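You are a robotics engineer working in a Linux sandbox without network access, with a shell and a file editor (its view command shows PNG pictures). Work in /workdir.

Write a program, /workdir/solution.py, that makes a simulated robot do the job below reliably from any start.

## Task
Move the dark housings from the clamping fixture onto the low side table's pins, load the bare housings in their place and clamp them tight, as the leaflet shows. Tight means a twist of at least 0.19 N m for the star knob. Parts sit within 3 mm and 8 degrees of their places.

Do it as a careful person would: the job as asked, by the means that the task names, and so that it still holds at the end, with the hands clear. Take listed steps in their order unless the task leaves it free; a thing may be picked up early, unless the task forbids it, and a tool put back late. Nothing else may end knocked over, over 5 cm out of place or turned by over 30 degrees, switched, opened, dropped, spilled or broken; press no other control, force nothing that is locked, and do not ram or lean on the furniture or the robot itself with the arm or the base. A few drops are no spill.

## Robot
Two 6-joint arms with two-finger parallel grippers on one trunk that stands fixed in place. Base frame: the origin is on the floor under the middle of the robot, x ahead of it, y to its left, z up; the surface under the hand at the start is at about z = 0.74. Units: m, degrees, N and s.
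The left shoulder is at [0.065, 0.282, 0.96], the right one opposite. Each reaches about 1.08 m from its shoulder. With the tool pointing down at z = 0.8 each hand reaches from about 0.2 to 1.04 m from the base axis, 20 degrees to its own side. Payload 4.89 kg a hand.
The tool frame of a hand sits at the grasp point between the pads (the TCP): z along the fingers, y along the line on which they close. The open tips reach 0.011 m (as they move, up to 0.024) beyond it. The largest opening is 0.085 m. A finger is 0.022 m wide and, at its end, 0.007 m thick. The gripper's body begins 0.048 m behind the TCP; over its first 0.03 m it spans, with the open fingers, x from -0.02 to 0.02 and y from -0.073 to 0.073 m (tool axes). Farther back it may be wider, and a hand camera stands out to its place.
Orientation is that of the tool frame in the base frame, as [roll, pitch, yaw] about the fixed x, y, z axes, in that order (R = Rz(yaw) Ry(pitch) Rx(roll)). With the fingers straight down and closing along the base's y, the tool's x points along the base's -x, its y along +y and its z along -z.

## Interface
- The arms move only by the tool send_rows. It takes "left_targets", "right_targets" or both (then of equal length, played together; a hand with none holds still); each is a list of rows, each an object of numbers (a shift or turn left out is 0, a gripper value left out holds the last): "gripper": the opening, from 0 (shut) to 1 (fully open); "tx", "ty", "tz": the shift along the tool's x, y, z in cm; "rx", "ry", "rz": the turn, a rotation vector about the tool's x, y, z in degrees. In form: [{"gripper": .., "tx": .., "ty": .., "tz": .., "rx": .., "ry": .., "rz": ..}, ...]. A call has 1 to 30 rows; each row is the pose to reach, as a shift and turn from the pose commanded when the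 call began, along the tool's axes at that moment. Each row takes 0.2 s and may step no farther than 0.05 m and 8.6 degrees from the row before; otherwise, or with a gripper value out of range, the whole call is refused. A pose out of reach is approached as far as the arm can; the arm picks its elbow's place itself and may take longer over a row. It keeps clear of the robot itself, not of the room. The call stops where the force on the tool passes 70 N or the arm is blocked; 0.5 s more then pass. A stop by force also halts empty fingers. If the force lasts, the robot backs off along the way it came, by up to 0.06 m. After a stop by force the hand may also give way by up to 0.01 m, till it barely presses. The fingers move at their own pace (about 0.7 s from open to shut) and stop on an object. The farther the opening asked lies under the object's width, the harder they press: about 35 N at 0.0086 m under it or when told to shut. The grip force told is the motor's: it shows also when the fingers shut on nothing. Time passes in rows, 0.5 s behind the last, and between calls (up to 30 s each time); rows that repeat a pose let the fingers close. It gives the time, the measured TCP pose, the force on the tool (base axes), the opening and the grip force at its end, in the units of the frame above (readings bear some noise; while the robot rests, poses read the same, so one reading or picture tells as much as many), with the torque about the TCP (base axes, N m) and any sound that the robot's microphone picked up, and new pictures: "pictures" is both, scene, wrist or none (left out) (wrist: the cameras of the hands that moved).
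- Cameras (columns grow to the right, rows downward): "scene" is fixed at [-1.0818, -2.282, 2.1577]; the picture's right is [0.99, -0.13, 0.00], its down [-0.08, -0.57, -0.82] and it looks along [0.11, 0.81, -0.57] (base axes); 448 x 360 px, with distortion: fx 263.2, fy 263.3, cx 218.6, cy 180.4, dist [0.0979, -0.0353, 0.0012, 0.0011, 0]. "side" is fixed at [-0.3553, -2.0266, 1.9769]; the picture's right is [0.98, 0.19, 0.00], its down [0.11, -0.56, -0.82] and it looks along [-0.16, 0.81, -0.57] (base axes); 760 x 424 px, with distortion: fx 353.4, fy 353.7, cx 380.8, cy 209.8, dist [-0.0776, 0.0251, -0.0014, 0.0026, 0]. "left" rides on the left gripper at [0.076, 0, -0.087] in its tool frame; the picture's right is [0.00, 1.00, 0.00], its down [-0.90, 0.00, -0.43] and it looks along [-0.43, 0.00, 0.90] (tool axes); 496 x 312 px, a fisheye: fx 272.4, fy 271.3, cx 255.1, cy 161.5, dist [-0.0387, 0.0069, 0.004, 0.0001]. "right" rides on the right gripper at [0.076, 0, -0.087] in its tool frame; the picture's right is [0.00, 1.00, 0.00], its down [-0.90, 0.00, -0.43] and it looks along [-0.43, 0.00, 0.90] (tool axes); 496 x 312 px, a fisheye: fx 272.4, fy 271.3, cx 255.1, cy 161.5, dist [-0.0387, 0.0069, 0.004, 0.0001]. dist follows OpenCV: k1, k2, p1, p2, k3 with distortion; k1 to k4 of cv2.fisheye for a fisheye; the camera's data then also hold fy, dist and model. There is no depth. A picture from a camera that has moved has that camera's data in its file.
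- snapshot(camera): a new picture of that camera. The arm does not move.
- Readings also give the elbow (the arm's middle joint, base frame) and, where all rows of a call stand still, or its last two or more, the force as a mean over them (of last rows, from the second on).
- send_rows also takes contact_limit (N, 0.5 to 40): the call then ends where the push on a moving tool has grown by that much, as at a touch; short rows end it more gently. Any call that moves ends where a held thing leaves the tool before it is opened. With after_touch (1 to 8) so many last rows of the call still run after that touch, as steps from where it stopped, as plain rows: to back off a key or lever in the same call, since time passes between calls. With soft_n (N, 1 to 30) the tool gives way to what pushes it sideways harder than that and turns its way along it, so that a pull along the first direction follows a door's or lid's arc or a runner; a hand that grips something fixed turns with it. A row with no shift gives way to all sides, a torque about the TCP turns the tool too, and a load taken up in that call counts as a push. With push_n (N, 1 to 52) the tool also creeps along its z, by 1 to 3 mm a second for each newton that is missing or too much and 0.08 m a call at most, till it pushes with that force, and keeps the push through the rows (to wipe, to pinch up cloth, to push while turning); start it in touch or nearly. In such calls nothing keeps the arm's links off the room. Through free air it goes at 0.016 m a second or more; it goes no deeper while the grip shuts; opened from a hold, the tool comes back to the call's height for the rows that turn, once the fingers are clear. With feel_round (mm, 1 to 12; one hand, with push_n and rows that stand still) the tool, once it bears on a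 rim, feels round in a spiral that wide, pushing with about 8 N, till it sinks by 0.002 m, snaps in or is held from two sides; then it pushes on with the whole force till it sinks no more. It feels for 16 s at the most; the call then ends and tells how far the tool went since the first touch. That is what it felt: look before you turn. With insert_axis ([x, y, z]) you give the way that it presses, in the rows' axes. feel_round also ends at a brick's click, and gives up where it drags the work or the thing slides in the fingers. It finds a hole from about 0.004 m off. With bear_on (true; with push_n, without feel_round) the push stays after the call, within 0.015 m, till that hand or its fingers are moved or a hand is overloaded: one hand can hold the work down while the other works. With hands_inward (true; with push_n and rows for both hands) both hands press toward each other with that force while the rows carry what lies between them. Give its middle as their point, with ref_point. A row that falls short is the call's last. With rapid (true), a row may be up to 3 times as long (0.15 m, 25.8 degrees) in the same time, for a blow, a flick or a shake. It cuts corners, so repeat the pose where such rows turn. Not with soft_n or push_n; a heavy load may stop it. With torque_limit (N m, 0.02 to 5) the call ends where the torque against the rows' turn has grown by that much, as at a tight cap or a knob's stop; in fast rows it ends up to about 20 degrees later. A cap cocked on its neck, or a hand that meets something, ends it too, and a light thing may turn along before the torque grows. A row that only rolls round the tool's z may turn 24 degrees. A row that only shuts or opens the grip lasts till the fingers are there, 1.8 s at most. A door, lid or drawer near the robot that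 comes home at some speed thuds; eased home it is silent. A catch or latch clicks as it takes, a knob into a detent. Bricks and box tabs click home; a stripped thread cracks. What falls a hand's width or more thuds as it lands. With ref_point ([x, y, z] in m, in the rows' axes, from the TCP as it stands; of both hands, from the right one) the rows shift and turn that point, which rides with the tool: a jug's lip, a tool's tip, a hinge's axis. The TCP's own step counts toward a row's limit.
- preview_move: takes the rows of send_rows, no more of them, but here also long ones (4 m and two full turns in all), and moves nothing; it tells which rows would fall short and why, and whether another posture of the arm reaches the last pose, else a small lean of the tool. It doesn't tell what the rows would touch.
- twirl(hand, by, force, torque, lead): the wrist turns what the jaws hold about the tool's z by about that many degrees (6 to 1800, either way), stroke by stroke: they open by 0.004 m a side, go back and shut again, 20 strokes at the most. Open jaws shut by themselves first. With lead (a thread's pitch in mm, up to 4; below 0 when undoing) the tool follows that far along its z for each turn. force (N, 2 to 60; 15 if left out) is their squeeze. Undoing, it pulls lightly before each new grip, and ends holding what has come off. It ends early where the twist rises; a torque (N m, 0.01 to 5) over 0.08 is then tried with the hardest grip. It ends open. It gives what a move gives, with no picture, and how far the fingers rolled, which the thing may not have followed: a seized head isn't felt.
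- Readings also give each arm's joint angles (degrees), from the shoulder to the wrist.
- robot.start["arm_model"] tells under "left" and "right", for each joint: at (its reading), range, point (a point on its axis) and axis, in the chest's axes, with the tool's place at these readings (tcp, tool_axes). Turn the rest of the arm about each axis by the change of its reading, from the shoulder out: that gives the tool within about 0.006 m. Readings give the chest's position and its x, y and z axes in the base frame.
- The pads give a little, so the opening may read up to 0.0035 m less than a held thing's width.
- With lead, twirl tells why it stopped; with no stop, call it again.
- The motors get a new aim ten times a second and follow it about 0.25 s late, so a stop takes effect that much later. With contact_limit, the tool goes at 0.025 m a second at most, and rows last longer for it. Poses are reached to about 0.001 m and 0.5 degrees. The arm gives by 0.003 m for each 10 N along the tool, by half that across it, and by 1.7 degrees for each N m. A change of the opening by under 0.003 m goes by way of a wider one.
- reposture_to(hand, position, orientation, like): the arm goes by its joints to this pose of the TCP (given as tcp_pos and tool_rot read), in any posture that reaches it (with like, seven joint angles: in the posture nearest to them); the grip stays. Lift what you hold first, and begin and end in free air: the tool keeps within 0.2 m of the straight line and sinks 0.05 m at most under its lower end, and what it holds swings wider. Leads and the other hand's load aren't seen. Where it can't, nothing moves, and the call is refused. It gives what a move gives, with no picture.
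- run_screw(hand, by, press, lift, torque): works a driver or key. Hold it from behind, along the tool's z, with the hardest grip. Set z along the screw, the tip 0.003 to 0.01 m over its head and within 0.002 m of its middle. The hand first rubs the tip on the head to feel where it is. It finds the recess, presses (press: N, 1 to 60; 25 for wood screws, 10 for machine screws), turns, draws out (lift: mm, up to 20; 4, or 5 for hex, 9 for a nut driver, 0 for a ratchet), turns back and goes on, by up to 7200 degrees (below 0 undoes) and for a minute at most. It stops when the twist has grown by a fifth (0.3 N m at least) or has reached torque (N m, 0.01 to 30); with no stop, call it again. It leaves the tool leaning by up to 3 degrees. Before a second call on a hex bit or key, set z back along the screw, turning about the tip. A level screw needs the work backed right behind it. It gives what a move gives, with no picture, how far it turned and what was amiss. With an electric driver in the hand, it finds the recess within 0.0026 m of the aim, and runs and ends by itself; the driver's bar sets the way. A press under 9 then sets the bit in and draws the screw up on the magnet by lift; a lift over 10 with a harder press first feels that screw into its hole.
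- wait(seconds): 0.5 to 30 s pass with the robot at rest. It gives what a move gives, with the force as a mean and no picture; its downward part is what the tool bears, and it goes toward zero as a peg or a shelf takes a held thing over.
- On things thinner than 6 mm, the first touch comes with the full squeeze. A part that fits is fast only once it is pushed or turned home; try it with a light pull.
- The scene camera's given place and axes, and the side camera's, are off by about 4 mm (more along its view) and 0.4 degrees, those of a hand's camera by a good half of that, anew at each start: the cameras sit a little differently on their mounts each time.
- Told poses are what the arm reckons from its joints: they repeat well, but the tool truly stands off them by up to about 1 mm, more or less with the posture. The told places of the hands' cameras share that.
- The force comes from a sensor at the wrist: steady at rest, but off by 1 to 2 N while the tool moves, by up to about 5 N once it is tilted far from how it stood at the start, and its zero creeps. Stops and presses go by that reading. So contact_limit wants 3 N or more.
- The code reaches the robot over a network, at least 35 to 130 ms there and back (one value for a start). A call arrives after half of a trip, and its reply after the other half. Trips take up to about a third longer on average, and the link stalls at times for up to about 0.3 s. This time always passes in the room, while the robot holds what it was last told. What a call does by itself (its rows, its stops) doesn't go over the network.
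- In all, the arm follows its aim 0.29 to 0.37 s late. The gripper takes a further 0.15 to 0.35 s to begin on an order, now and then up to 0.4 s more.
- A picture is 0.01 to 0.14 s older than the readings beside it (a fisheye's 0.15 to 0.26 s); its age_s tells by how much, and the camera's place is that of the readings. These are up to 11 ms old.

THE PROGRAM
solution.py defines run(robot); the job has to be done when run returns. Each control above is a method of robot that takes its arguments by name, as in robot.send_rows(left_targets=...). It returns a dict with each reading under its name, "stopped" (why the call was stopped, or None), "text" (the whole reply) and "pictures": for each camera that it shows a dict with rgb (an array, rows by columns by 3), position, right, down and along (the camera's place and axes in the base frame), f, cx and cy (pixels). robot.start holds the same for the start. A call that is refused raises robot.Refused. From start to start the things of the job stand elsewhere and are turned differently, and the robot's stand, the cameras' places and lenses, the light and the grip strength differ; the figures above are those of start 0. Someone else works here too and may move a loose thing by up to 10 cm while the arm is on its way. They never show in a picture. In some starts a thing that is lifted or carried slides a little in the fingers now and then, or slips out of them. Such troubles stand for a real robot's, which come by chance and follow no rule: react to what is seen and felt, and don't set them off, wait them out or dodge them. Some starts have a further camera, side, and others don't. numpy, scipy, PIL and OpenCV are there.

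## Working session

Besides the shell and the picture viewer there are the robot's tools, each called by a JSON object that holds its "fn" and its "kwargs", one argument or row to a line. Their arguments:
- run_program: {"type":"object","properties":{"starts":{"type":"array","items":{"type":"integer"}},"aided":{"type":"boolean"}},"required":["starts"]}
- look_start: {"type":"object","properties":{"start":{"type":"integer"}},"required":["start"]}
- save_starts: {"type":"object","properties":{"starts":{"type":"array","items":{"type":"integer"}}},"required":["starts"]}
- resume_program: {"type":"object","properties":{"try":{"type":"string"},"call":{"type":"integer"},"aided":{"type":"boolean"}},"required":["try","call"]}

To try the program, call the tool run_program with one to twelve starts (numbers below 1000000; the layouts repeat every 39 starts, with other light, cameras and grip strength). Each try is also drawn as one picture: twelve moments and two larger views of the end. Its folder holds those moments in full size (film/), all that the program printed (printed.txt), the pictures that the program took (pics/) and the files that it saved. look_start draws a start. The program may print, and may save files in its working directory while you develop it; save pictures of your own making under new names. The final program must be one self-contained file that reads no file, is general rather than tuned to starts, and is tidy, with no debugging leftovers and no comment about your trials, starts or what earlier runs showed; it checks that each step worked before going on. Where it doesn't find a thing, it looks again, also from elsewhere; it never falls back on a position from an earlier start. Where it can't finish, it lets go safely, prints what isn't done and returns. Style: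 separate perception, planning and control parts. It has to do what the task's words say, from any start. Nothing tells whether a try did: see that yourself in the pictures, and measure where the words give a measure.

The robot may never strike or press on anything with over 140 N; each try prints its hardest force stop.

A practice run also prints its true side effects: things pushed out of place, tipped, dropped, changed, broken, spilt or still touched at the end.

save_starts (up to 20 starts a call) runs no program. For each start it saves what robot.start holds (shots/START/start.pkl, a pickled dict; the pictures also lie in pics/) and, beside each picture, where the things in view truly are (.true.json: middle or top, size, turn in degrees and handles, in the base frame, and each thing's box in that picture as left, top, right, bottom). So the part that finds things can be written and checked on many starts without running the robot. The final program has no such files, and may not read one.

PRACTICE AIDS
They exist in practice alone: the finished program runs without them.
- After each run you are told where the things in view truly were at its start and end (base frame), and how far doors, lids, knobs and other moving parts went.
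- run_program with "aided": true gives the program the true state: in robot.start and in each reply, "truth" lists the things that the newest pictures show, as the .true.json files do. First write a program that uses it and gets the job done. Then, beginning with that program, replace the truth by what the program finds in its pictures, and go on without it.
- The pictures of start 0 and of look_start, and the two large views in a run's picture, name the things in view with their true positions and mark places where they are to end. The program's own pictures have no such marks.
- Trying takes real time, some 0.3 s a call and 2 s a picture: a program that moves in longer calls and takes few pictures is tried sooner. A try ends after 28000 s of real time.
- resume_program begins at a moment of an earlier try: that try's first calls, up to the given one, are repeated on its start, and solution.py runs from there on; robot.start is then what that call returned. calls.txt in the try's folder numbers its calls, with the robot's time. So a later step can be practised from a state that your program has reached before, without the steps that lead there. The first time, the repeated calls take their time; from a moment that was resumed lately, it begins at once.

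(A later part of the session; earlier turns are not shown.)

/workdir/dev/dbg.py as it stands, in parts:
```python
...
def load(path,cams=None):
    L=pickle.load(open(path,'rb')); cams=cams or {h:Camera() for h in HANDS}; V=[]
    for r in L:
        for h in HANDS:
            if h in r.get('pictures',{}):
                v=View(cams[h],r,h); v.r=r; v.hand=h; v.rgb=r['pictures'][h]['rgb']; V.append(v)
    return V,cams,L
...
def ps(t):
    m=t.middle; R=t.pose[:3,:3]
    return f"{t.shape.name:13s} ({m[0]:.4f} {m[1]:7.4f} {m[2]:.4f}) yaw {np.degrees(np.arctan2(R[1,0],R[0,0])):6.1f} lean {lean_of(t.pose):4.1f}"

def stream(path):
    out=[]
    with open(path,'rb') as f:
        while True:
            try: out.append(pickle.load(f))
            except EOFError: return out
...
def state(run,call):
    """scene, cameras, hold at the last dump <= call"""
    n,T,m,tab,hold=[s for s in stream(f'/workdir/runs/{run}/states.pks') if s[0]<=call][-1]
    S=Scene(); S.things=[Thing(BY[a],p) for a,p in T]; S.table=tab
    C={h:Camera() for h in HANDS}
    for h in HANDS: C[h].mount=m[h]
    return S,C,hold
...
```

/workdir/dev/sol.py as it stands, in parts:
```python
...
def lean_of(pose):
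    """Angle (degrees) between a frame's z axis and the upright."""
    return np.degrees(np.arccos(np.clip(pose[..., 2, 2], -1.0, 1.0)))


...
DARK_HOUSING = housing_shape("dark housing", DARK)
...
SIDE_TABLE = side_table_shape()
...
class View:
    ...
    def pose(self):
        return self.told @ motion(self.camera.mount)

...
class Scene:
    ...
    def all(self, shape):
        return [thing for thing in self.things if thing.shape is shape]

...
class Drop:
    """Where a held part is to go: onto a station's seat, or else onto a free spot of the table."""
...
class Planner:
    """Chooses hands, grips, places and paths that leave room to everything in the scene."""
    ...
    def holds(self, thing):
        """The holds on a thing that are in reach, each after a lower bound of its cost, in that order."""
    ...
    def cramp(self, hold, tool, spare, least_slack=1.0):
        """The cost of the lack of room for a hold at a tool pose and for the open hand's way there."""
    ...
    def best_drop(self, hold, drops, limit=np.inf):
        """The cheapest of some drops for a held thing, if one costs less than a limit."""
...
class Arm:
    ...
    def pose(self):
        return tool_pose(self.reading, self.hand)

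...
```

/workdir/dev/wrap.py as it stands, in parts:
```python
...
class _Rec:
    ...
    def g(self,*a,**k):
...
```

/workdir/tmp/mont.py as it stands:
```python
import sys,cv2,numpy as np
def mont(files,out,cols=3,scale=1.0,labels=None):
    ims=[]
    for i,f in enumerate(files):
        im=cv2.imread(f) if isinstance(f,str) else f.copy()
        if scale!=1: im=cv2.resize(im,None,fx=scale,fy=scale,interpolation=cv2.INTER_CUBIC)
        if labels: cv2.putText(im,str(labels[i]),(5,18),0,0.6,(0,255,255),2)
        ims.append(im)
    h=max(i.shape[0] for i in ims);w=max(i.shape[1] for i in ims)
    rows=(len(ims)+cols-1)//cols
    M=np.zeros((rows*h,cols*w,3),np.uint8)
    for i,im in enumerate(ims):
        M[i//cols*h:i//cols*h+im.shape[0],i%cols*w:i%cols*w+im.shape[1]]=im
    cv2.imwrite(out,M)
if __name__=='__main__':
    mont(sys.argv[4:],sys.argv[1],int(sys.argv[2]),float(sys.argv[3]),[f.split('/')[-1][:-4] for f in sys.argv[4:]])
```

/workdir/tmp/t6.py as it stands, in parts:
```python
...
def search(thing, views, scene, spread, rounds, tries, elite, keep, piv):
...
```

{"fn": "run_program", "kwargs": {
  "starts": [6006,6007,6008,6009,5035,5036,5037,5038,2036,2037,2038,2039],
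  "aided": true
}}

```text
start 6006: the program ran to its end; ended at 1266 s after 476 calls; force stops 0; side effects: none; picture: runs/023_start6006/film.png
truly, at the start (base frame, m): small bare housing middle [0.74, 0.067, 0.782], turned -169.0 degrees; small dark housing middle [0.737, -0.34, 0.782], turned 125.0 degrees; small bare housing middle [0.734, 0.215, 0.782], turned 136.0 degrees; small dark housing middle [0.446, -0.266, 0.782], turned 91.0 degrees; small bare housing middle [0.707, -0.061, 0.782], turned -129.0 degrees; small dark housing middle [0.438, 0.011, 0.782], turned -105.0 degrees; small bare housing middle [0.571, 0.086, 0.782], turned 130.0 degrees; small dark housing middle [0.58, -0.184, 0.796], turned -95.0 degrees; clamp spider middle [0.508, 0.292, 0.75], turned -136.0 degrees; star knob middle [0.515, -0.628, 0.75], turned 131.0 degrees
truly, at the end (base frame, m): small bare housing middle [0.525, -0.152, 0.808], turned -90.0 degrees; small dark housing middle [0.547, -0.325, 0.851], turned -90.0 degrees; small bare housing middle [0.525, -0.048, 0.808], turned 90.0 degrees; small dark housing middle [0.547, -0.443, 0.851], turned -90.0 degrees; small bare housing middle [0.625, -0.152, 0.808], turned -89.0 degrees; small dark housing middle [0.643, -0.325, 0.851], turned -90.0 degrees; small bare housing middle [0.625, -0.048, 0.808], turned 90.0 degrees; small dark housing middle [0.643, -0.443, 0.851], turned -90.0 degrees; clamp spider middle [0.575, -0.1, 0.86], turned 180.0 degrees; star knob middle [0.575, -0.1, 0.88], turned 150.0 degrees
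Trouble: flipped.
Trouble: flipped.
Done: all parts are seated, and the star knob has borne a twist of 0.38 N m.
cpu 67s

start 6007: the program ran to its end; ended at 1245 s after 499 calls; force stops 0; side effects: none; picture: runs/023_start6007/film.png
truly, at the start (base frame, m): small bare housing middle [0.746, -0.105, 0.782], turned -138.0 degrees; small dark housing middle [0.454, -0.414, 0.782], turned 42.0 degrees; small bare housing middle [0.633, 0.03, 0.782], turned -81.0 degrees; small dark housing middle [0.442, -0.166, 0.79], turned 12.0 degrees; small bare housing middle [0.578, -0.091, 0.782], turned 4.0 degrees; small dark housing middle [0.711, -0.278, 0.782], turned 68.0 degrees; small bare housing middle [0.542, 0.165, 0.782], turned 7.0 degrees; small dark housing middle [0.748, -0.46, 0.782], turned 36.0 degrees; clamp spider middle [0.798, 0.123, 0.75], turned -87.0 degrees; star knob middle [0.781, -0.569, 0.75], turned 130.0 degrees; leaflet middle [0.914, -0.3, 0.873], turned -90.0 degrees
truly, at the end (base frame, m): small bare housing middle [0.625, -0.198, 0.808], turned 90.0 degrees; small dark housing middle [0.643, -0.593, 0.851], turned -90.0 degrees; small bare housing middle [0.625, -0.302, 0.808], turned -90.0 degrees; small dark housing middle [0.643, -0.475, 0.851], turned -90.0 degrees; small bare housing middle [0.525, -0.302, 0.808], turned -90.0 degrees; small dark housing middle [0.547, -0.593, 0.851], turned -90.0 degrees; small bare housing middle [0.525, -0.198, 0.808], turned 90.0 degrees; small dark housing middle [0.547, -0.475, 0.851], turned -90.0 degrees; clamp spider middle [0.575, -0.25, 0.86], turned -90.0 degrees; star knob middle [0.575, -0.25, 0.88], turned -40.0 degrees
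Trouble: the dark housing isn't where it was expected.
Trouble: flipped.
Trouble: flipped.
Done: all parts are seated, and the star knob has borne a twist of 0.38 N m.
cpu 68s

start 6008: the program ran to its end; ended at 1233 s after 482 calls; force stops 0; side effects: none; picture: runs/023_start6008/film.png
truly, at the start (base frame, m): small bare housing middle [0.79, 0.033, 0.782], turned -135.0 degrees; small dark housing middle [0.626, -0.137, 0.796], turned -125.0 degrees; small bare housing middle [0.597, 0.221, 0.782], turned -30.0 degrees; small dark housing middle [0.794, -0.402, 0.782], turned -112.0 degrees; small bare housing middle [0.67, -0.025, 0.782], turned 179.0 degrees; small dark housing middle [0.634, -0.335, 0.795], turned -29.0 degrees; small bare housing middle [0.619, 0.073, 0.782], turned 4.0 degrees; small dark housing middle [0.488, -0.013, 0.782], turned -96.0 degrees; clamp spider middle [0.767, 0.24, 0.75], turned 156.0 degrees; star knob middle [0.681, -0.685, 0.75], turned -178.0 degrees
truly, at the end (base frame, m): small bare housing middle [0.575, -0.148, 0.808], turned 90.0 degrees; small dark housing middle [0.693, -0.543, 0.851], turned -90.0 degrees; small bare housing middle [0.675, -0.252, 0.808], turned -90.0 degrees; small dark housing middle [0.597, -0.425, 0.851], turned -90.0 degrees; small bare housing middle [0.675, -0.148, 0.808], turned 90.0 degrees; small dark housing middle [0.597, -0.543, 0.851], turned -91.0 degrees; small bare housing middle [0.575, -0.252, 0.808], turned -90.0 degrees; small dark housing middle [0.693, -0.425, 0.851], turned -90.0 degrees; clamp spider middle [0.625, -0.2, 0.86], turned 90.0 degrees; star knob middle [0.625, -0.2, 0.88], turned -74.0 degrees
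Trouble: the bare housing isn't where it was expected.
Trouble: flipped.
Trouble: flipped.
Done: all parts are seated, and the star knob has borne a twist of 0.38 N m.
cpu 82s

start 6009: the program ran to its end; ended at 1267 s after 489 calls; force stops 0; side effects: none; picture: runs/023_start6009/film.png
truly, at the start (base frame, m): small bare housing middle [0.876, -0.168, 0.782], turned -112.0 degrees; small dark housing middle [0.886, -0.312, 0.782], turned -51.0 degrees; small bare housing middle [0.949, 0.02, 0.782], turned 105.0 degrees; small dark housing middle [0.576, -0.353, 0.782], turned -1.0 degrees; small bare housing middle [0.786, -0.053, 0.782], turned 23.0 degrees; small dark housing middle [0.577, -0.129, 0.782], turned -46.0 degrees; small bare housing middle [0.721, 0.048, 0.782], turned 164.0 degrees; small dark housing middle [0.675, -0.302, 0.808], turned -90.0 degrees; clamp spider middle [0.856, 0.181, 0.75], turned 6.0 degrees; star knob middle [0.539, -0.721, 0.75], turned -176.0 degrees
truly, at the end (base frame, m): small bare housing middle [0.775, -0.302, 0.808], turned -90.0 degrees; small dark housing middle [0.793, -0.593, 0.851], turned -90.0 degrees; small bare housing middle [0.675, -0.302, 0.808], turned -90.0 degrees; small dark housing middle [0.697, -0.593, 0.851], turned -90.0 degrees; small bare housing middle [0.675, -0.198, 0.808], turned 90.0 degrees; small dark housing middle [0.793, -0.475, 0.851], turned -90.0 degrees; small bare housing middle [0.775, -0.198, 0.808], turned 90.0 degrees; small dark housing middle [0.697, -0.475, 0.851], turned -90.0 degrees; clamp spider middle [0.725, -0.25, 0.86], turned 1.0 degrees; star knob middle [0.725, -0.25, 0.88], turned -130.0 degrees
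Trouble: the bare housing isn't where it was expected.
Trouble: flipped.
Trouble: flipped.
Done: all parts are seated, and the star knob has borne a twist of 0.38 N m.
cpu 67s

start 5035: the program ran to its end; ended at 1078 s after 395 calls; force stops 0; side effects: none; picture: runs/023_start5035/film.png
truly, at the start (base frame, m): small bare housing middle [0.873, -0.032, 0.782], turned -59.0 degrees; small dark housing middle [0.855, -0.185, 0.782], turned -56.0 degrees; small bare housing middle [0.995, 0.02, 0.782], turned -57.0 degrees; small dark housing middle [0.638, -0.237, 0.796], turned 95.0 degrees; small bare housing middle [0.735, -0.095, 0.782], turned 174.0 degrees; small dark housing middle [0.626, 0.057, 0.782], turned 14.0 degrees; small bare housing middle [0.612, -0.063, 0.782], turned -169.0 degrees; small dark housing middle [0.9, -0.409, 0.782], turned 47.0 degrees; clamp spider middle [0.809, 0.211, 0.75], turned -30.0 degrees; star knob middle [0.775, -0.75, 0.75], turned -72.0 degrees
truly, at the end (base frame, m): small bare housing middle [0.675, -0.302, 0.808], turned -90.0 degrees; small dark housing middle [0.793, -0.475, 0.851], turned -90.0 degrees; small bare housing middle [0.775, -0.302, 0.808], turned -90.0 degrees; small dark housing middle [0.697, -0.475, 0.851], turned -90.0 degrees; small bare housing middle [0.775, -0.198, 0.808], turned 90.0 degrees; small dark housing middle [0.793, -0.593, 0.851], turned -90.0 degrees; small bare housing middle [0.675, -0.198, 0.808], turned 90.0 degrees; small dark housing middle [0.697, -0.593, 0.851], turned -91.0 degrees; clamp spider middle [0.725, -0.25, 0.86], turned -89.0 degrees; star knob middle [0.725, -0.25, 0.88], turned 0.0 degrees
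Trouble: dropped.
Trouble: dropped.
Done: all parts are seated, and the star knob has borne a twist of 0.38 N m.
cpu 59s

start 5036: the program ran to its end; ended at 4140 s after 1427 calls; force stops 0; side effects: co knob on the floor; picture: runs/023_start5036/film.png
truly, at the start (base frame, m): small bare housing middle [0.774, -0.015, 0.782], turned 65.0 degrees; small dark housing middle [0.725, -0.206, 0.766], turned -94.0 degrees; small bare housing middle [0.648, 0.051, 0.782], turned -180.0 degrees; small dark housing middle [0.58, -0.169, 0.796], turned 109.0 degrees; small bare housing middle [0.627, -0.035, 0.782], turned -6.0 degrees; small dark housing middle [0.45, -0.166, 0.789], turned -68.0 degrees; small bare housing middle [0.481, -0.022, 0.782], turned -46.0 degrees; small dark housing middle [0.451, -0.418, 0.782], turned 100.0 degrees; clamp spider middle [0.551, 0.253, 0.75], turned 119.0 degrees; star knob middle [0.731, -0.711, 0.75], turned 172.0 degrees
truly, at the end (base frame, m): small bare housing middle [0.625, -0.198, 0.808], turned 90.0 degrees; small dark housing middle [0.643, -0.593, 0.851], turned -90.0 degrees; small bare housing middle [0.525, -0.198, 0.808], turned 90.0 degrees; small dark housing middle [0.547, -0.593, 0.851], turned -90.0 degrees; small bare housing middle [0.525, -0.302, 0.808], turned -90.0 degrees; small dark housing middle [0.643, -0.475, 0.851], turned -90.0 degrees; small bare housing middle [0.625, -0.302, 0.808], turned -90.0 degrees; small dark housing middle [0.547, -0.475, 0.851], turned -90.0 degrees; clamp spider middle [0.575, -0.25, 0.86], turned 90.0 degrees; star knob middle [-0.006, -0.571, 0.01], turned 174.0 degrees
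Trouble: dropped.
Trouble: dropped.
Trouble: no star knob is in sight.
Trouble: no star knob is in sight.
Trouble: no star knob is in sight.
Trouble: the star knob isn't where it was expected.
Trouble: no star knob is in sight.
Trouble: no star knob is in sight.
Trouble: no grip on the star knob is free.
Trouble: no star knob is in sight.
Trouble: no star knob is in sight.
Trouble: no star knob is in sight.
Trouble: the star knob isn't where it was expected.
Trouble: no star knob is in sight.
Not done: put the star knob onto the stud; tighten the star knob.
cpu 715s

start 5037: the program ran to its end; ended at 1002 s after 386 calls; force stops 0; side effects: none; picture: runs/023_start5037/film.png
truly, at the start (base frame, m): small bare housing middle [0.773, -0.159, 0.782], turned -11.0 degrees; small dark housing middle [0.659, 0.08, 0.782], turned -105.0 degrees; small bare housing middle [0.794, 0.029, 0.782], turned -10.0 degrees; small dark housing middle [0.772, -0.303, 0.782], turned -62.0 degrees; small bare housing middle [0.824, 0.199, 0.782], turned 73.0 degrees; small dark housing middle [0.517, -0.425, 0.782], turned 154.0 degrees; small bare housing middle [0.533, -0.022, 0.782], turned 124.0 degrees; small dark housing middle [0.489, -0.164, 0.782], turned 68.0 degrees; clamp spider middle [0.615, 0.235, 0.75], turned 130.0 degrees; star knob middle [0.526, -0.713, 0.75], turned -53.0 degrees; leaflet middle [0.959, -0.297, 0.873], turned -93.0 degrees
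truly, at the end (base frame, m): small bare housing middle [0.575, -0.252, 0.808], turned -90.0 degrees; small dark housing middle [0.693, -0.543, 0.851], turned -90.0 degrees; small bare housing middle [0.675, -0.252, 0.808], turned -90.0 degrees; small dark housing middle [0.693, -0.425, 0.851], turned -90.0 degrees; small bare housing middle [0.575, -0.148, 0.808], turned 90.0 degrees; small dark housing middle [0.597, -0.425, 0.851], turned -90.0 degrees; small bare housing middle [0.675, -0.148, 0.808], turned 90.0 degrees; small dark housing middle [0.597, -0.543, 0.851], turned -90.0 degrees; clamp spider middle [0.625, -0.2, 0.86], turned -180.0 degrees; star knob middle [0.625, -0.2, 0.88], turned 149.0 degrees
Trouble: dropped.
Trouble: the right hand didn't get through: stopped in row 2 (right hand): the held thing left the tool; the commanded pose is now the measured one.
Trouble: dropped.
Trouble: the right hand didn't get through: stopped in row 8 (right hand): the held thing left the tool; the commanded pose is now the measured one.
Done: all parts are seated, and the star knob has borne a twist of 0.38 N m.
cpu 61s

start 5038: the program ran to its end; ended at 4123 s after 1367 calls; force stops 0; side effects: none; picture: runs/023_start5038/film.png
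truly, at the start (base frame, m): small bare housing middle [0.708, 0.005, 0.782], turned 90.0 degrees; small dark housing middle [0.625, -0.048, 0.808], turned 90.0 degrees; small bare housing middle [0.775, 0.139, 0.782], turned -151.0 degrees; small dark housing middle [0.446, -0.287, 0.782], turned -15.0 degrees; small bare housing middle [0.615, 0.089, 0.782], turned 176.0 degrees; small dark housing middle [0.525, -0.048, 0.808], turned 90.0 degrees; small bare housing middle [0.423, -0.124, 0.782], turned 80.0 degrees; small dark housing middle [0.525, -0.152, 0.808], turned -90.0 degrees; clamp spider middle [0.619, 0.343, 0.75], turned 130.0 degrees; star knob middle [0.752, -0.195, 0.75], turned -48.0 degrees; leaflet middle [0.907, -0.223, 0.873], turned -87.0 degrees
truly, at the end (base frame, m): small bare housing middle [0.708, 0.005, 0.782], turned 90.0 degrees; small dark housing middle [0.547, -0.325, 0.851], turned -90.0 degrees; small bare housing middle [0.775, 0.139, 0.782], turned -151.0 degrees; small dark housing middle [0.547, -0.443, 0.851], turned -90.0 degrees; small bare housing middle [0.615, 0.089, 0.782], turned 176.0 degrees; small dark housing middle [0.522, -0.157, 0.789], turned 70.0 degrees; small bare housing middle [0.423, -0.124, 0.782], turned 80.0 degrees; small dark housing middle [0.643, -0.325, 0.851], turned -90.0 degrees; clamp spider middle [0.619, 0.343, 0.75], turned 130.0 degrees; star knob middle [0.752, -0.195, 0.75], turned -48.0 degrees
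Trouble: the right hand didn't get through: stopped in row 15 (right hand): the held thing left the tool; the commanded pose is now the measured one.
Trouble: no dark housing is in sight.
Trouble: no dark housing is in sight.
Trouble: no dark housing is in sight.
Trouble: no dark housing is in sight.
Trouble: no dark housing is in sight.
Trouble: no dark housing is in sight.
Trouble: no dark housing is in sight.
Trouble: no dark housing is in sight.
Trouble: no dark housing is in sight.
Trouble: no dark housing is in sight.
Trouble: no dark housing is in sight.
Trouble: no dark housing is in sight.
Not done: move the dark housings onto the side table's pins; load the bare housings onto the fixture's pins; put the spider onto the post; put the star knob onto the stud; tighten the star knob.
cpu 829s

start 2036: the program ran to its end; ended at 1154 s after 475 calls; force stops 0; side effects: none; picture: runs/023_start2036/film.png
truly, at the start (base frame, m): small bare housing middle [0.421, -0.013, 0.782], turned 89.0 degrees; small dark housing middle [0.465, -0.098, 0.766], turned 108.0 degrees; small bare housing middle [0.767, -0.126, 0.782], turned 175.0 degrees; small dark housing middle [0.774, -0.229, 0.782], turned -95.0 degrees; small bare housing middle [0.835, 0.155, 0.782], turned -86.0 degrees; small dark housing middle [0.74, 0.109, 0.782], turned -81.0 degrees; small bare housing middle [0.554, 0.126, 0.782], turned -4.0 degrees; small dark housing middle [0.478, -0.229, 0.782], turned -19.0 degrees; clamp spider middle [0.592, 0.308, 0.75], turned 10.0 degrees; star knob middle [0.775, -0.626, 0.75], turned 34.0 degrees
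truly, at the end (base frame, m): small bare housing middle [0.575, -0.098, 0.808], turned 90.0 degrees; small dark housing middle [0.597, -0.375, 0.851], turned -90.0 degrees; small bare housing middle [0.675, -0.098, 0.808], turned 90.0 degrees; small dark housing middle [0.693, -0.375, 0.851], turned -90.0 degrees; small bare housing middle [0.575, -0.202, 0.808], turned -90.0 degrees; small dark housing middle [0.597, -0.493, 0.851], turned -90.0 degrees; small bare housing middle [0.675, -0.202, 0.808], turned -89.0 degrees; small dark housing middle [0.693, -0.493, 0.851], turned -90.0 degrees; clamp spider middle [0.625, -0.15, 0.86], turned 0.0 degrees; star knob middle [0.625, -0.15, 0.88], turned 40.0 degrees
Trouble: dropped.
Trouble: dropped.
Trouble: dropped.
Done: all parts are seated, and the star knob has borne a twist of 0.38 N m.
cpu 72s

start 2037: the program ran to its end; ended at 1154 s after 441 calls; force stops 0; side effects: none; picture: runs/023_start2037/film.png
truly, at the start (base frame, m): small bare housing middle [0.85, -0.085, 0.782], turned 87.0 degrees; small dark housing middle [0.713, 0.035, 0.782], turned 178.0 degrees; small bare housing middle [0.881, 0.016, 0.782], turned -4.0 degrees; small dark housing middle [0.884, -0.353, 0.782], turned -54.0 degrees; small bare housing middle [0.572, -0.11, 0.782], turned 33.0 degrees; small dark housing middle [0.91, -0.232, 0.782], turned -88.0 degrees; small bare housing middle [0.847, 0.127, 0.782], turned -44.0 degrees; small dark housing middle [0.724, -0.313, 0.796], turned -93.0 degrees; clamp spider middle [0.533, 0.156, 0.75], turned 27.0 degrees; star knob middle [0.643, -0.726, 0.75], turned 145.0 degrees
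truly, at the end (base frame, m): small bare housing middle [0.775, -0.198, 0.808], turned 90.0 degrees; small dark housing middle [0.793, -0.474, 0.851], turned -90.0 degrees; small bare housing middle [0.775, -0.302, 0.808], turned -90.0 degrees; small dark housing middle [0.697, -0.593, 0.851], turned -90.0 degrees; small bare housing middle [0.675, -0.302, 0.808], turned -90.0 degrees; small dark housing middle [0.793, -0.593, 0.851], turned -90.0 degrees; small bare housing middle [0.675, -0.198, 0.808], turned 90.0 degrees; small dark housing middle [0.697, -0.475, 0.851], turned -90.0 degrees; clamp spider middle [0.725, -0.249, 0.86], turned 0.0 degrees; star knob middle [0.725, -0.25, 0.88], turned 140.0 degrees
Trouble: dropped.
Trouble: the bare housing isn't where it was expected.
Trouble: dropped.
Trouble: dropped.
Done: all parts are seated, and the star knob has borne a twist of 0.38 N m.
cpu 71s

start 2038: the program ran to its end; ended at 1121 s after 422 calls; force stops 0; side effects: none; picture: runs/023_start2038/film.png
truly, at the start (base frame, m): small bare housing middle [0.388, -0.04, 0.782], turned -80.0 degrees; small dark housing middle [0.543, 0.027, 0.782], turned -94.0 degrees; small bare housing middle [0.858, 0.094, 0.782], turned -23.0 degrees; small dark housing middle [0.737, -0.146, 0.782], turned -50.0 degrees; small bare housing middle [0.695, 0.069, 0.782], turned 179.0 degrees; small dark housing middle [0.425, -0.201, 0.782], turned -139.0 degrees; small bare housing middle [0.531, 0.187, 0.782], turned 107.0 degrees; small dark housing middle [0.74, -0.388, 0.782], turned -149.0 degrees; clamp spider middle [0.697, 0.208, 0.75], turned -177.0 degrees; star knob middle [0.755, -0.535, 0.75], turned 25.0 degrees
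truly, at the end (base frame, m): small bare housing middle [0.525, -0.202, 0.808], turned -90.0 degrees; small dark housing middle [0.643, -0.493, 0.851], turned -90.0 degrees; small bare housing middle [0.625, -0.202, 0.808], turned -90.0 degrees; small dark housing middle [0.643, -0.375, 0.851], turned -90.0 degrees; small bare housing middle [0.525, -0.098, 0.808], turned 90.0 degrees; small dark housing middle [0.547, -0.375, 0.851], turned -90.0 degrees; small bare housing middle [0.625, -0.098, 0.808], turned 90.0 degrees; small dark housing middle [0.547, -0.493, 0.851], turned -90.0 degrees; clamp spider middle [0.575, -0.15, 0.86], turned 180.0 degrees; star knob middle [0.575, -0.15, 0.88], turned 60.0 degrees
Trouble: dropped.
Trouble: the spider isn't where it was expected.
Trouble: dropped.
Done: all parts are seated, and the star knob has borne a twist of 0.38 N m.
cpu 62s

start 2039: the program ran to its end; ended at 2054 s after 716 calls; force stops 0; side effects: none; picture: runs/023_start2039/film.png
truly, at the start (base frame, m): small bare housing middle [0.57, 0.011, 0.782], turned -162.0 degrees; small dark housing middle [0.432, -0.11, 0.782], turned 5.0 degrees; small bare housing middle [0.828, 0.045, 0.782], turned -97.0 degrees; small dark housing middle [0.719, -0.073, 0.782], turned -137.0 degrees; small bare housing middle [0.548, -0.097, 0.782], turned -21.0 degrees; small dark housing middle [0.491, 0.109, 0.782], turned 1.0 degrees; small bare housing middle [0.702, -0.24, 0.782], turned -98.0 degrees; small dark housing middle [0.44, -0.217, 0.782], turned -122.0 degrees; clamp spider middle [0.748, 0.221, 0.75], turned -147.0 degrees; star knob middle [0.47, -0.503, 0.75], turned -63.0 degrees
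truly, at the end (base frame, m): small bare housing middle [0.625, -0.198, 0.808], turned 90.0 degrees; small dark housing middle [0.547, -0.475, 0.851], turned -90.0 degrees; small bare housing middle [0.525, -0.302, 0.808], turned -90.0 degrees; small dark housing middle [0.547, -0.593, 0.851], turned -90.0 degrees; small bare housing middle [0.555, -0.212, 0.789], turned 79.0 degrees; small dark housing middle [0.643, -0.475, 0.851], turned -90.0 degrees; small bare housing middle [0.625, -0.302, 0.808], turned -90.0 degrees; small dark housing middle [0.643, -0.593, 0.851], turned -90.0 degrees; clamp spider middle [0.748, 0.221, 0.75], turned -147.0 degrees; star knob middle [0.47, -0.503, 0.75], turned -63.0 degrees
Trouble: dropped.
Trouble: no grip on the bare housing is free.
Trouble: no bare housing is in sight.
Trouble: no bare housing is in sight.
Trouble: no bare housing is in sight.
Trouble: no bare housing is in sight.
Trouble: no bare housing is in sight.
Not done: load the bare housings onto the fixture's pins; put the spider onto the post; put the star knob onto the stud; tighten the star knob.
cpu 449s
```

```bash
cd /workdir
grep -v "stop " runs/023_start5038/dev.txt | sed -n 22,60p | cut -c1-170; echo; grep -v "stop " runs/023_start2039/dev.txt | grep -A22 DROPPED | cut -c1-170; cat tmp/t23.py tmp/ov.py tmp/v.sh
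```

```text
[78 185s]   confirm dark housing (0.5247 -0.0496 0.8091) yaw 90.0 lean 1.0 fit 0.63 ERR [-0.3 -1.6  1.1] dyaw -0.0 lean 1.0/0
[84 198s]   grip yaw44.5 tilt1.2 at[ 5.4  3.4 53.8] sp22 w 51.5 edge 0.57 ERR [-0.9 -1.9  0.8] dyaw 0.5 lean 1.6/1
[86 205s] !! _move the right hand didn't get through: stopped in row 15 (right hand): the held thing left the tool; the commanded pose is now the measured one
[86 205s] RECOVER
[98 233s] LOOKED [ 0.62 -0.24] missing ['dark housing']
[130 319s] LOOKED [ 0.5  -0.65] missing ['dark housing']
[140 347s] LOOKED [ 0.5  -0.25] missing ['dark housing']
[150 380s] LOOKED [0.5  0.15] missing ['dark housing']
[161 412s] LOOKED [ 0.8  -0.65] missing ['dark housing']
[170 438s] LOOKED [ 0.8  -0.25] missing ['dark housing', 'bare housing']
[182 477s] LOOKED [0.8  0.15] missing ['dark housing', 'bare housing']
[182 477s] SURVEY missing ['dark housing', 'bare housing']
[182 477s] PICK right dark housing (0.6255 -0.0486 0.8075) yaw 89.6 lean 0.4 yaw-0.0 tilt0.0 at[-2.  0. 53.] sp22
[188 505s]   confirm dark housing (0.6249 -0.0492 0.8088) yaw 90.2 lean 0.9 fit 0.66 ERR [-0.1 -1.2  0.8] dyaw 0.2 lean 0.9/0
[190 509s]   confirm dark housing (0.6247 -0.0492 0.8089) yaw 90.2 lean 1.0 fit 0.62 ERR [-0.3 -1.2  0.9] dyaw 0.2 lean 1.0/0
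[196 522s]   grip yaw0.4 tilt0.6 at[-1.7 -1.  52.3] sp22 w 49.2 edge 0.60 ERR [-0.5 -1.6  0.7] dyaw -0.1 lean 0.3/0
[200 533s]  SEAT [ 0.5476 -0.3264  0.809 ] station [ 0.5956 -0.3834]
[201 534s]   grip yaw0.3 tilt1.1 at[-4.7 -1.2 52.4] sp22 w 49.2 edge 0.60 ERR [ 1.1 -1.8  0.8] dyaw 0.1 lean 0.5/0
[203 539s]   grip yaw0.2 tilt0.9 at[-4.9 -1.  52.9] sp22 w 49.2 edge 0.57 ERR [ 0.6 -2.3  0.2] dyaw 0.2 lean 0.3/0
[205 544s]   seated; station [ 0.5956 -0.3834]
[210 552s]   confirm dark housing (0.5479 -0.3262 0.8514) yaw -90.0 lean 0.7 fit 0.52 ERR [ 0.9 -1.2  0.4] dyaw 0.0 lean 0.7/0
[210 552s] RECOVER
[221 580s] LOOKED [ 0.55 -0.33] missing ['dark housing']
[254 670s] LOOKED [ 0.5  -0.65] missing ['dark housing']
[263 698s] LOOKED [ 0.5  -0.25] missing ['dark housing']
[273 731s] LOOKED [0.5  0.15] missing ['dark housing']
[284 762s] LOOKED [ 0.8  -0.65] missing ['dark housing']
[293 788s] LOOKED [ 0.8  -0.25] missing ['dark housing', 'bare housing']
[305 830s] LOOKED [0.8  0.15] missing ['dark housing', 'bare housing']
[305 830s] SURVEY missing ['dark housing', 'bare housing']
[305 830s] !! advance no dark housing is in sight
[305 830s] RECOVER
[317 874s] LOOKED [ 0.55 -0.33] missing ['dark housing']
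[349 965s] LOOKED [ 0.5  -0.65] missing ['dark housing']
[358 993s] LOOKED [ 0.5  -0.25] missing ['dark housing']
[368 1027s] LOOKED [0.5  0.15] missing ['dark housing']
[379 1058s] LOOKED [ 0.8  -0.65] missing ['dark housing']
[388 1084s] LOOKED [ 0.8  -0.25] missing ['dark housing', 'bare housing']
[399 1127s] LOOKED [0.8  0.15] missing ['dark housing', 'bare housing']

[231 517s] DROPPED bare housing from [ 0.529 -0.191  0.929]
[231 517s] !! place dropped
[231 517s] RECOVER
[244 550s] LOOKED [ 0.53 -0.19] missing []
[244 550s] !! advance no grip on the bare housing is free
[244 550s] RECOVER
[252 600s] LOOKED [ 0.77 -0.88] missing ['bare housing']
[286 699s] LOOKED [ 0.5  -0.65] missing ['bare housing']
[296 728s] LOOKED [ 0.5  -0.25] missing ['bare housing']
[306 764s] LOOKED [0.5  0.15] missing ['bare housing']
[317 797s] LOOKED [ 0.8  -0.65] missing ['bare housing']
[326 827s] LOOKED [ 0.8  -0.25] missing ['bare housing']
[338 865s] LOOKED [0.8  0.15] missing ['bare housing']
[338 865s] SURVEY missing ['bare housing']
[338 865s] !! advance no bare housing is in sight
[338 865s] RECOVER
[349 893s] LOOKED [ 0.77 -0.88] missing ['bare housing']
[382 992s] LOOKED [ 0.5  -0.65] missing ['bare housing']
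[392 1021s] LOOKED [ 0.5  -0.25] missing ['bare housing']
[402 1059s] LOOKED [0.5  0.15] missing ['bare housing']
[413 1092s] LOOKED [ 0.8  -0.65] missing ['bare housing']
[422 1123s] LOOKED [ 0.8  -0.25] missing ['bare housing']
[433 1160s] LOOKED [0.8  0.15] missing ['bare housing']
# t23.py RUN... : replay the first look-around (and following survey) after each drop
import sys,re,glob,os; sys.path+=['/workdir/dev']
from dbg import *
for run in [os.path.basename(p) for a in sys.argv[1:] for p in sorted(glob.glob('/workdir/runs/'+a))]:
  L=stream(f'/workdir/runs/{run}/log.pks'); D=open(f'/workdir/runs/{run}/dev.txt').read().splitlines(); ev=None
  for line in D:
    m=re.match(r'\[(\d+) ',line)
    if not m: continue
    n=int(m[1])
    if 'DROPPED' in line or ('!!' in line and 'left the tool' in line): ev=n
    if ev and 'LOOKED' in line:
        S,C,hold=state(run,ev); 
        V=[view_of(r,C) for r in L[ev:n] if r['pictures']][-3:]; T=truth([v.r for v in V])
        if not hold: print(run,ev,'no hold'); ev=None; continue
        for t in S.things:
            if t.shape in PARTS and t.pose[2,3]>.76 and lean_of(t.pose)<3: t.seated=True
        old=list(S.things); t0=time.time(); S.survey(V); out=[]
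        for t in S.things:
            if t in old: continue
            c=[x for x in T if t.shape.name in x['name']]; x=min(c,key=lambda x:np.linalg.norm(t.middle-x['centre'])) if c else None
            R=t.pose[:3,:3]; mm=360/t.shape.symmetry
            out.append(f"{t.shape.name} fit {S.fit(t,V):.2f} ex {exposure(t,V,S.things):.2f} "+(f"d {np.linalg.norm(t.middle-x['centre'])*1e3:.0f} dyaw {(np.degrees(np.arctan2(R[1,0],R[0,0]))-x['yaw']-(30 if t.shape is KNOB else 0)+mm/2)%mm-mm/2:.0f} lean {lean_of(t.pose):.0f}/{x['tilt']}" if x else 'PHANTOM'))
        un=[(x['name'],x['centre'],x['tilt']) for x in T if x['name']!='leaflet' and any(s.name in x['name'] for s in PARTS) and not any(np.linalg.norm(t.middle-x['centre'])<.015 for t in S.things)]
        print(run[9:],ev,n,f'{time.time()-t0:.0f}s',hold[1],'->',out,'missing',[m.name for m in S.missing()],un or ''); ev=None
# ov.py RUN call... : overlay of scene (+held thing) on the pictures of these calls (dev.txt numbers)
import sys; sys.path+=['/workdir/dev']
from dbg import *
run=sys.argv[1]; L=stream(f'/workdir/runs/{run}/log.pks'); ims=[]; lab=[]
raw='-r' in sys.argv; cls='-c' in sys.argv; z=2 if '-z' in sys.argv else 1
for a in [a for a in sys.argv[2:] if a[0]!='-']:
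    n=int(a); i=n-1
    while not L[i]['pictures']: i-=1
    S,C,hold=state(run,n); v=view_of(L[i],C); T=list(S.things)
    if hold and hold[0] in L[i]['pictures'] and v.r[hold[0]+'_gripper_width']>.01: T.append(Thing(BY[hold[1]],v.tool@inverse(hold[2])))
    ims.append(draw(v,[] if raw else T,zoom=z)); lab.append(i+1)
    if cls: ims.append(cv2.resize(PAL[v.colours],None,fx=z,fy=z,interpolation=0)); lab.append('')
mont(ims,'/workdir/tmp/a.png',2 if z==2 else 3 if not cls else 4,labels=lab)
#!/bin/bash
# v.sh RUN FROM TO : compact dev log between call numbers
awk -v a=${2:-0} -v b=${3:-99999} '{n=substr($1,2)+0; if(n>=a&&n<=b||substr($1,1,1)!="[") print}' runs/$1/dev.txt | sed 's/ housing//g; s/stopped in row \([0-9]*\) (\(right\|left\) hand): the force on the tool changed by as m[a-z]*/r\1/; s/  */ /g; s/ gone \[\]//' | cut -c1-175
```

```bash
cd /workdir; python3 - <<'E'
import sys; sys.path+=['/workdir/dev']
from dbg import *
ims=[];lab=[]
for run,a,b in (('023_start5038',86,98),('023_start2039',231,244)):
    L=stream(f'/workdir/runs/{run}/log.pks')
    for i in range(a,b):
        if L[i]['pictures']:
            p=list(L[i]['pictures'].values())[0]; ims.append(np.array(p['rgb'])); lab.append(f'{run[9:]}:{i+1}')
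    T=L[b-1].get('truth') or [l for l in L[a:b] if l.get('truth')][-1]['truth']; T=T['things'] if isinstance(T,dict) else T
    print([(x['name'],x['centre'],x['tilt'],x['yaw']) for x in T if 'housing' in x['name'] and x['tilt']>20])
mont(ims,'/workdir/tmp/a.png',3,labels=lab)
E
cat dev/dbg.py | head -60
```

```text
[('small dark housing', [0.522, -0.157, 0.789], 90, 70.0)]
[('small bare housing', [0.555, -0.212, 0.789], 102, 79.0)]
import sys,pickle,time; sys.path+=['/workdir/dev','/workdir/tmp']
from sol import *
import sol
from mont import mont
PAL=np.zeros((256,3),np.uint8)
for k,c in {GREEN:(60,130,60),DARK:(20,20,20),LIGHT:(190,190,190),YELLOW:(0,255,255),BLUE:(255,90,0),TAN:(40,120,255),CREAM:(200,235,255),MASKED:(120,0,120)}.items(): PAL[k]=c
def load(path,cams=None):
    L=pickle.load(open(path,'rb')); cams=cams or {h:Camera() for h in HANDS}; V=[]
    for r in L:
        for h in HANDS:
            if h in r.get('pictures',{}):
                v=View(cams[h],r,h); v.r=r; v.hand=h; v.rgb=r['pictures'][h]['rgb']; V.append(v)
    return V,cams,L
def truth(L):
    T={}
    for r in L:
        t=r.get('truth'); t=t['things'] if isinstance(t,dict) else (t or [])
        for x in t: T[(x['name'],round(x['centre'][0],2),round(x['centre'][1],2))]=x
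    out=[]
    for x in T.values():
        if not any(y['name']==x['name'] and np.linalg.norm(np.subtract(y['centre'],x['centre']))<.01 for y in out): out.append(x)
    return out

def draw(v,things,scene=None,zoom=1,crop=None,res=False):
    im=cv2.resize(v.rgb[...,::-1],None,fx=zoom,fy=zoom,interpolation=cv2.INTER_CUBIC)
    for t in things:
        c=visible_contours(t,v,scene if scene is not None else things)
        if not len(c): continue
        uv=(v.project(c[:,:3])+.5)*zoom-.5
        for u in uv: cv2.circle(im,(int(u[0]*16),int(u[1]*16)),12 if zoom>1 else 6,(0,0,255),-1,cv2.LINE_AA,4)
    if crop is not None:
        u=(v.project(crop[0])*zoom).astype(int); r=crop[1]
        im=cv2.copyMakeBorder(im,r,r,r,r,cv2.BORDER_CONSTANT); u=np.clip(u,0,[496*zoom,312*zoom]); im=im[u[1]:u[1]+2*r,u[0]:u[0]+2*r]
    return im
def ps(t):
    m=t.middle; R=t.pose[:3,:3]
    return f"{t.shape.name:13s} ({m[0]:.4f} {m[1]:7.4f} {m[2]:.4f}) yaw {np.degrees(np.arctan2(R[1,0],R[0,0])):6.1f} lean {lean_of(t.pose):4.1f}"

def stream(path):
    out=[]
    with open(path,'rb') as f:
        while True:
            try: out.append(pickle.load(f))
            except EOFError: return out
BY={s.name:s for s in EXPECTED}
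def state(run,call):
    """scene, cameras, hold at the last dump <= call"""
    n,T,m,tab,hold=[s for s in stream(f'/workdir/runs/{run}/states.pks') if s[0]<=call][-1]
    S=Scene(); S.things=[Thing(BY[a],p) for a,p in T]; S.table=tab
    C={h:Camera() for h in HANDS}
    for h in HANDS: C[h].mount=m[h]
    return S,C,hold
def view_of(r,C):
    h=list(r['pictures'])[0]; v=View(C[h],r,h); v.rgb=r['pictures'][h]['rgb']; v.r=r; return v
```

View /workdir/tmp/a.png

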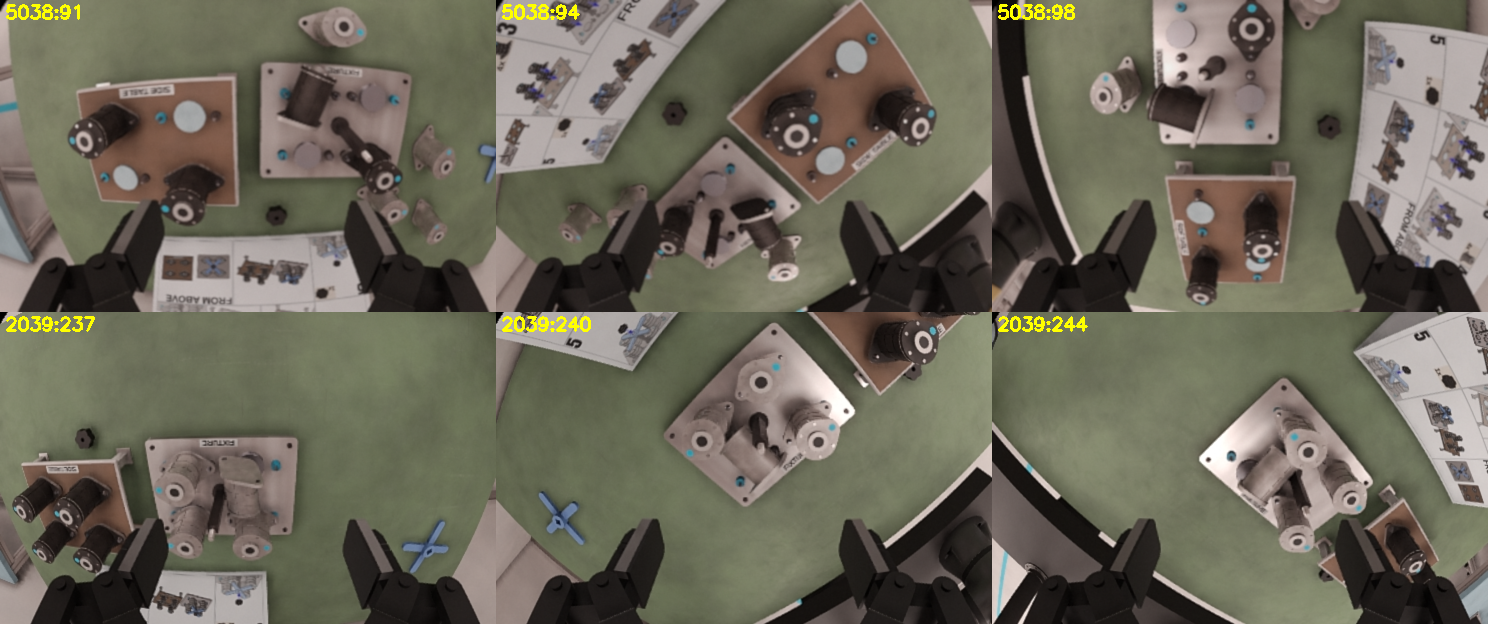

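```bash
cd /workdir; python3 - <<'E'
import glob,re
n=0
for d in sorted(glob.glob('runs/01[6-9]_*')+glob.glob('runs/02*')):
    try: D=open(d+'/dev.txt').read().splitlines()
    except: continue
    n+=1; pick=None; grip=None; out=[]
    for l in D:
        if 'PICK' in l: pick=l
        if '  grip' in l: grip=l
        if '!!' in l and ('left the tool' in l or 'slipped out' in l):
            m=re.search(r'PICK (\w+) (.*?) \(.*lean ([\d.]+) (yaw\S+ tilt\S+ at\[.*\])',pick)
            out.append(f"{m[2][:6]} lean{float(m[3]):.0f} {m[4]}" if 'housing' in m[2] else m[2][:6])
    if out: print(d[5:],out)
print(n)
E
```

```text
016_start1059 ['spider', 'spider']
019_start2003 ['dark h lean16 yaw45.0 tilt0.0 at[ 3.3  5.  53. ]']
019_start2007 ['dark h lean92 yaw120.0 tilt45.0 at[-0.7  1.4 47.7]']
020_start3003 ['star k', 'star k', 'star k']
021_start4043 ['spider', 'spider']
021_start4046 ['star k']
021_start4048 ['star k']
021_start4054 ['spider', 'spider']
022_start4032 ['spider', 'star k']
022_start4035 ['spider']
022_start4036 ['spider']
022_start4039 ['spider']
022_start4040 ['spider']
022_start4041 ['dark h lean91 yaw105.0 tilt75.0 at[-0.5  5.6 44.1]', 'dark h lean93 yaw-60.0 tilt75.0 at[-1.7  3.2 44.1]', 'dark h lean92 yaw60.0 tilt45.0 at[-0.7 -1.4 47.7]', 'spider', 'star k', 'star k']
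023_start5037 ['star k', 'star k']
023_start5038 ['dark h lean0 yaw45.0 tilt0.0 at[ 3.3  5.  53. ]']
67
```

```bash
cd /workdir; python3 - <<'E'
import glob,re,collections
C=collections.Counter()
for d in sorted(glob.glob('runs/02[123]*')):
    for l in open(d+'/dev.txt'):
        m=re.search(r'PICK (\w+) (\w+) housing \(.*lean ([\d.]+) yaw(\S+) tilt(\S+) at\[(.*)\]',l)
        if m:
            y=float(m[4]); a=min(y%180,-y%180); C[(float(m[3])>60,round(a),round(float(m[5])))]+=1
for k in sorted(C): print(k,C[k])
E
cat > tmp/t28.py <<'E'
import sys,re; sys.path+=['/workdir/dev']
from dbg import *
start=pickle.load(open('/workdir/shots/0/start.pkl','rb'))
run,n=sys.argv[1],int(sys.argv[2]); S,C,hold=state(run,n); P=Planner(S,start)
def gd(g):
    c=g.pose[:3,1]; return f"yaw{np.degrees(np.arctan2(-c[0],c[1])):.0f} tilt{180-lean_of(g.pose):.0f} z{g.pose[2,3]*1e3:.0f} sp{g.spare*1e3:.0f}"
st=S.all(SIDE_TABLE)[0]; seats=[Drop(st.pose@s,station=st) for s in SIDE_TABLE.seats if not any(np.linalg.norm(t.pose[:3,3]-(st.pose@s)[:3,3])<.01 for t in S.things)]
for t in S.all(DARK_HOUSING):
    if t.pose[2,3]>.79: continue
    print(ps(t))
    for b,h in P.holds(t)[:14]:
        c=P.cramp(h,h.tool,h.grip.spare); d=P.best_drop(h,seats)
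        print(f'  {h.hand} {gd(h.grip)} bound {b:.2f} cramp {c:.2f} drop',d and round(d.cost,2))
E
grep PICK runs/023_start5038/dev.txt | head -3; python3 tmp/t28.py 023_start5038 74
```

```text
(False, 0, 0) 235
(False, 0, 15) 4
(False, 0, 30) 1
(False, 15, 0) 2
(False, 15, 15) 1
(False, 30, 0) 9
(False, 30, 15) 1
(False, 30, 30) 1
(False, 45, 0) 44
(False, 45, 15) 1
(False, 45, 30) 1
(True, 60, 45) 7
(True, 60, 60) 5
(True, 60, 75) 7
(True, 60, 90) 2
(True, 75, 75) 1
[23 49s] PICK right dark housing (0.5255 -0.1529 0.8076) yaw -90.3 lean 0.3 yaw-0.0 tilt0.0 at[-2.  0. 53.] sp22
[48 118s] PICK right dark housing (0.4464 -0.2875 0.7820) yaw -14.9 lean 0.0 yaw-0.0 tilt0.0 at[-2.  0. 53.] sp22
[71 167s] PICK right dark housing (0.5256 -0.0485 0.8074) yaw 89.9 lean 0.2 yaw45.0 tilt0.0 at[ 3.3  5.  53. ] sp22
dark housing  (0.5256 -0.0485 0.8074) yaw   89.9 lean  0.2
  right yaw-0 tilt0 z53 sp22 bound 0.11 cramp 2.19 drop 1.83
  right yaw180 tilt0 z53 sp22 bound 0.11 cramp 2.19 drop 1.94
  right yaw165 tilt0 z53 sp22 bound 0.61 cramp 3.13 drop 2.87
  right yaw-15 tilt0 z53 sp22 bound 0.61 cramp 3.13 drop 2.76
  left yaw-0 tilt0 z53 sp22 bound 0.61 cramp 2.19 drop None
  left yaw180 tilt0 z53 sp22 bound 0.61 cramp 2.19 drop None
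  right yaw15 tilt0 z53 sp22 bound 0.61 cramp 3.09 drop 2.73
  right yaw-165 tilt0 z53 sp22 bound 0.61 cramp 3.09 drop 2.83
  right yaw-0 tilt0 z61 sp22 bound 0.81 cramp 0.52 drop 1.84
  right yaw180 tilt0 z61 sp22 bound 0.81 cramp 0.52 drop 1.94
  right yaw-150 tilt0 z53 sp22 bound 1.11 cramp 1.14 drop 1.52
  right yaw30 tilt0 z53 sp22 bound 1.11 cramp 1.14 drop 1.4
  left yaw165 tilt0 z53 sp22 bound 1.11 cramp 3.13 drop None
  left yaw-15 tilt0 z53 sp22 bound 1.11 cramp 3.13 drop None
dark housing  (0.6255 -0.0486 0.8075) yaw   89.6 lean  0.4
  right yaw-0 tilt0 z53 sp22 bound 0.11 cramp 2.21 drop 1.84
  right yaw180 tilt0 z53 sp22 bound 0.11 cramp 2.21 drop 1.93
  right yaw165 tilt0 z53 sp22 bound 0.61 cramp 3.14 drop 2.86
  right yaw-15 tilt0 z53 sp22 bound 0.61 cramp 3.14 drop 2.77
  left yaw-0 tilt0 z53 sp22 bound 0.61 cramp 2.21 drop None
  left yaw180 tilt0 z53 sp22 bound 0.61 cramp 2.21 drop None
  right yaw15 tilt0 z53 sp22 bound 0.61 cramp 3.07 drop 2.73
  right yaw-165 tilt0 z53 sp22 bound 0.61 cramp 3.07 drop 2.83
  right yaw-0 tilt0 z61 sp22 bound 0.80 cramp 0.78 drop 1.84
  right yaw180 tilt0 z61 sp22 bound 0.80 cramp 0.78 drop 1.94
  right yaw-150 tilt0 z53 sp22 bound 1.11 cramp inf drop 1.51
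  right yaw30 tilt0 z53 sp22 bound 1.11 cramp inf drop 1.41
  left yaw165 tilt0 z53 sp22 bound 1.11 cramp 3.14 drop None
  left yaw-15 tilt0 z53 sp22 bound 1.11 cramp 3.14 drop None
```

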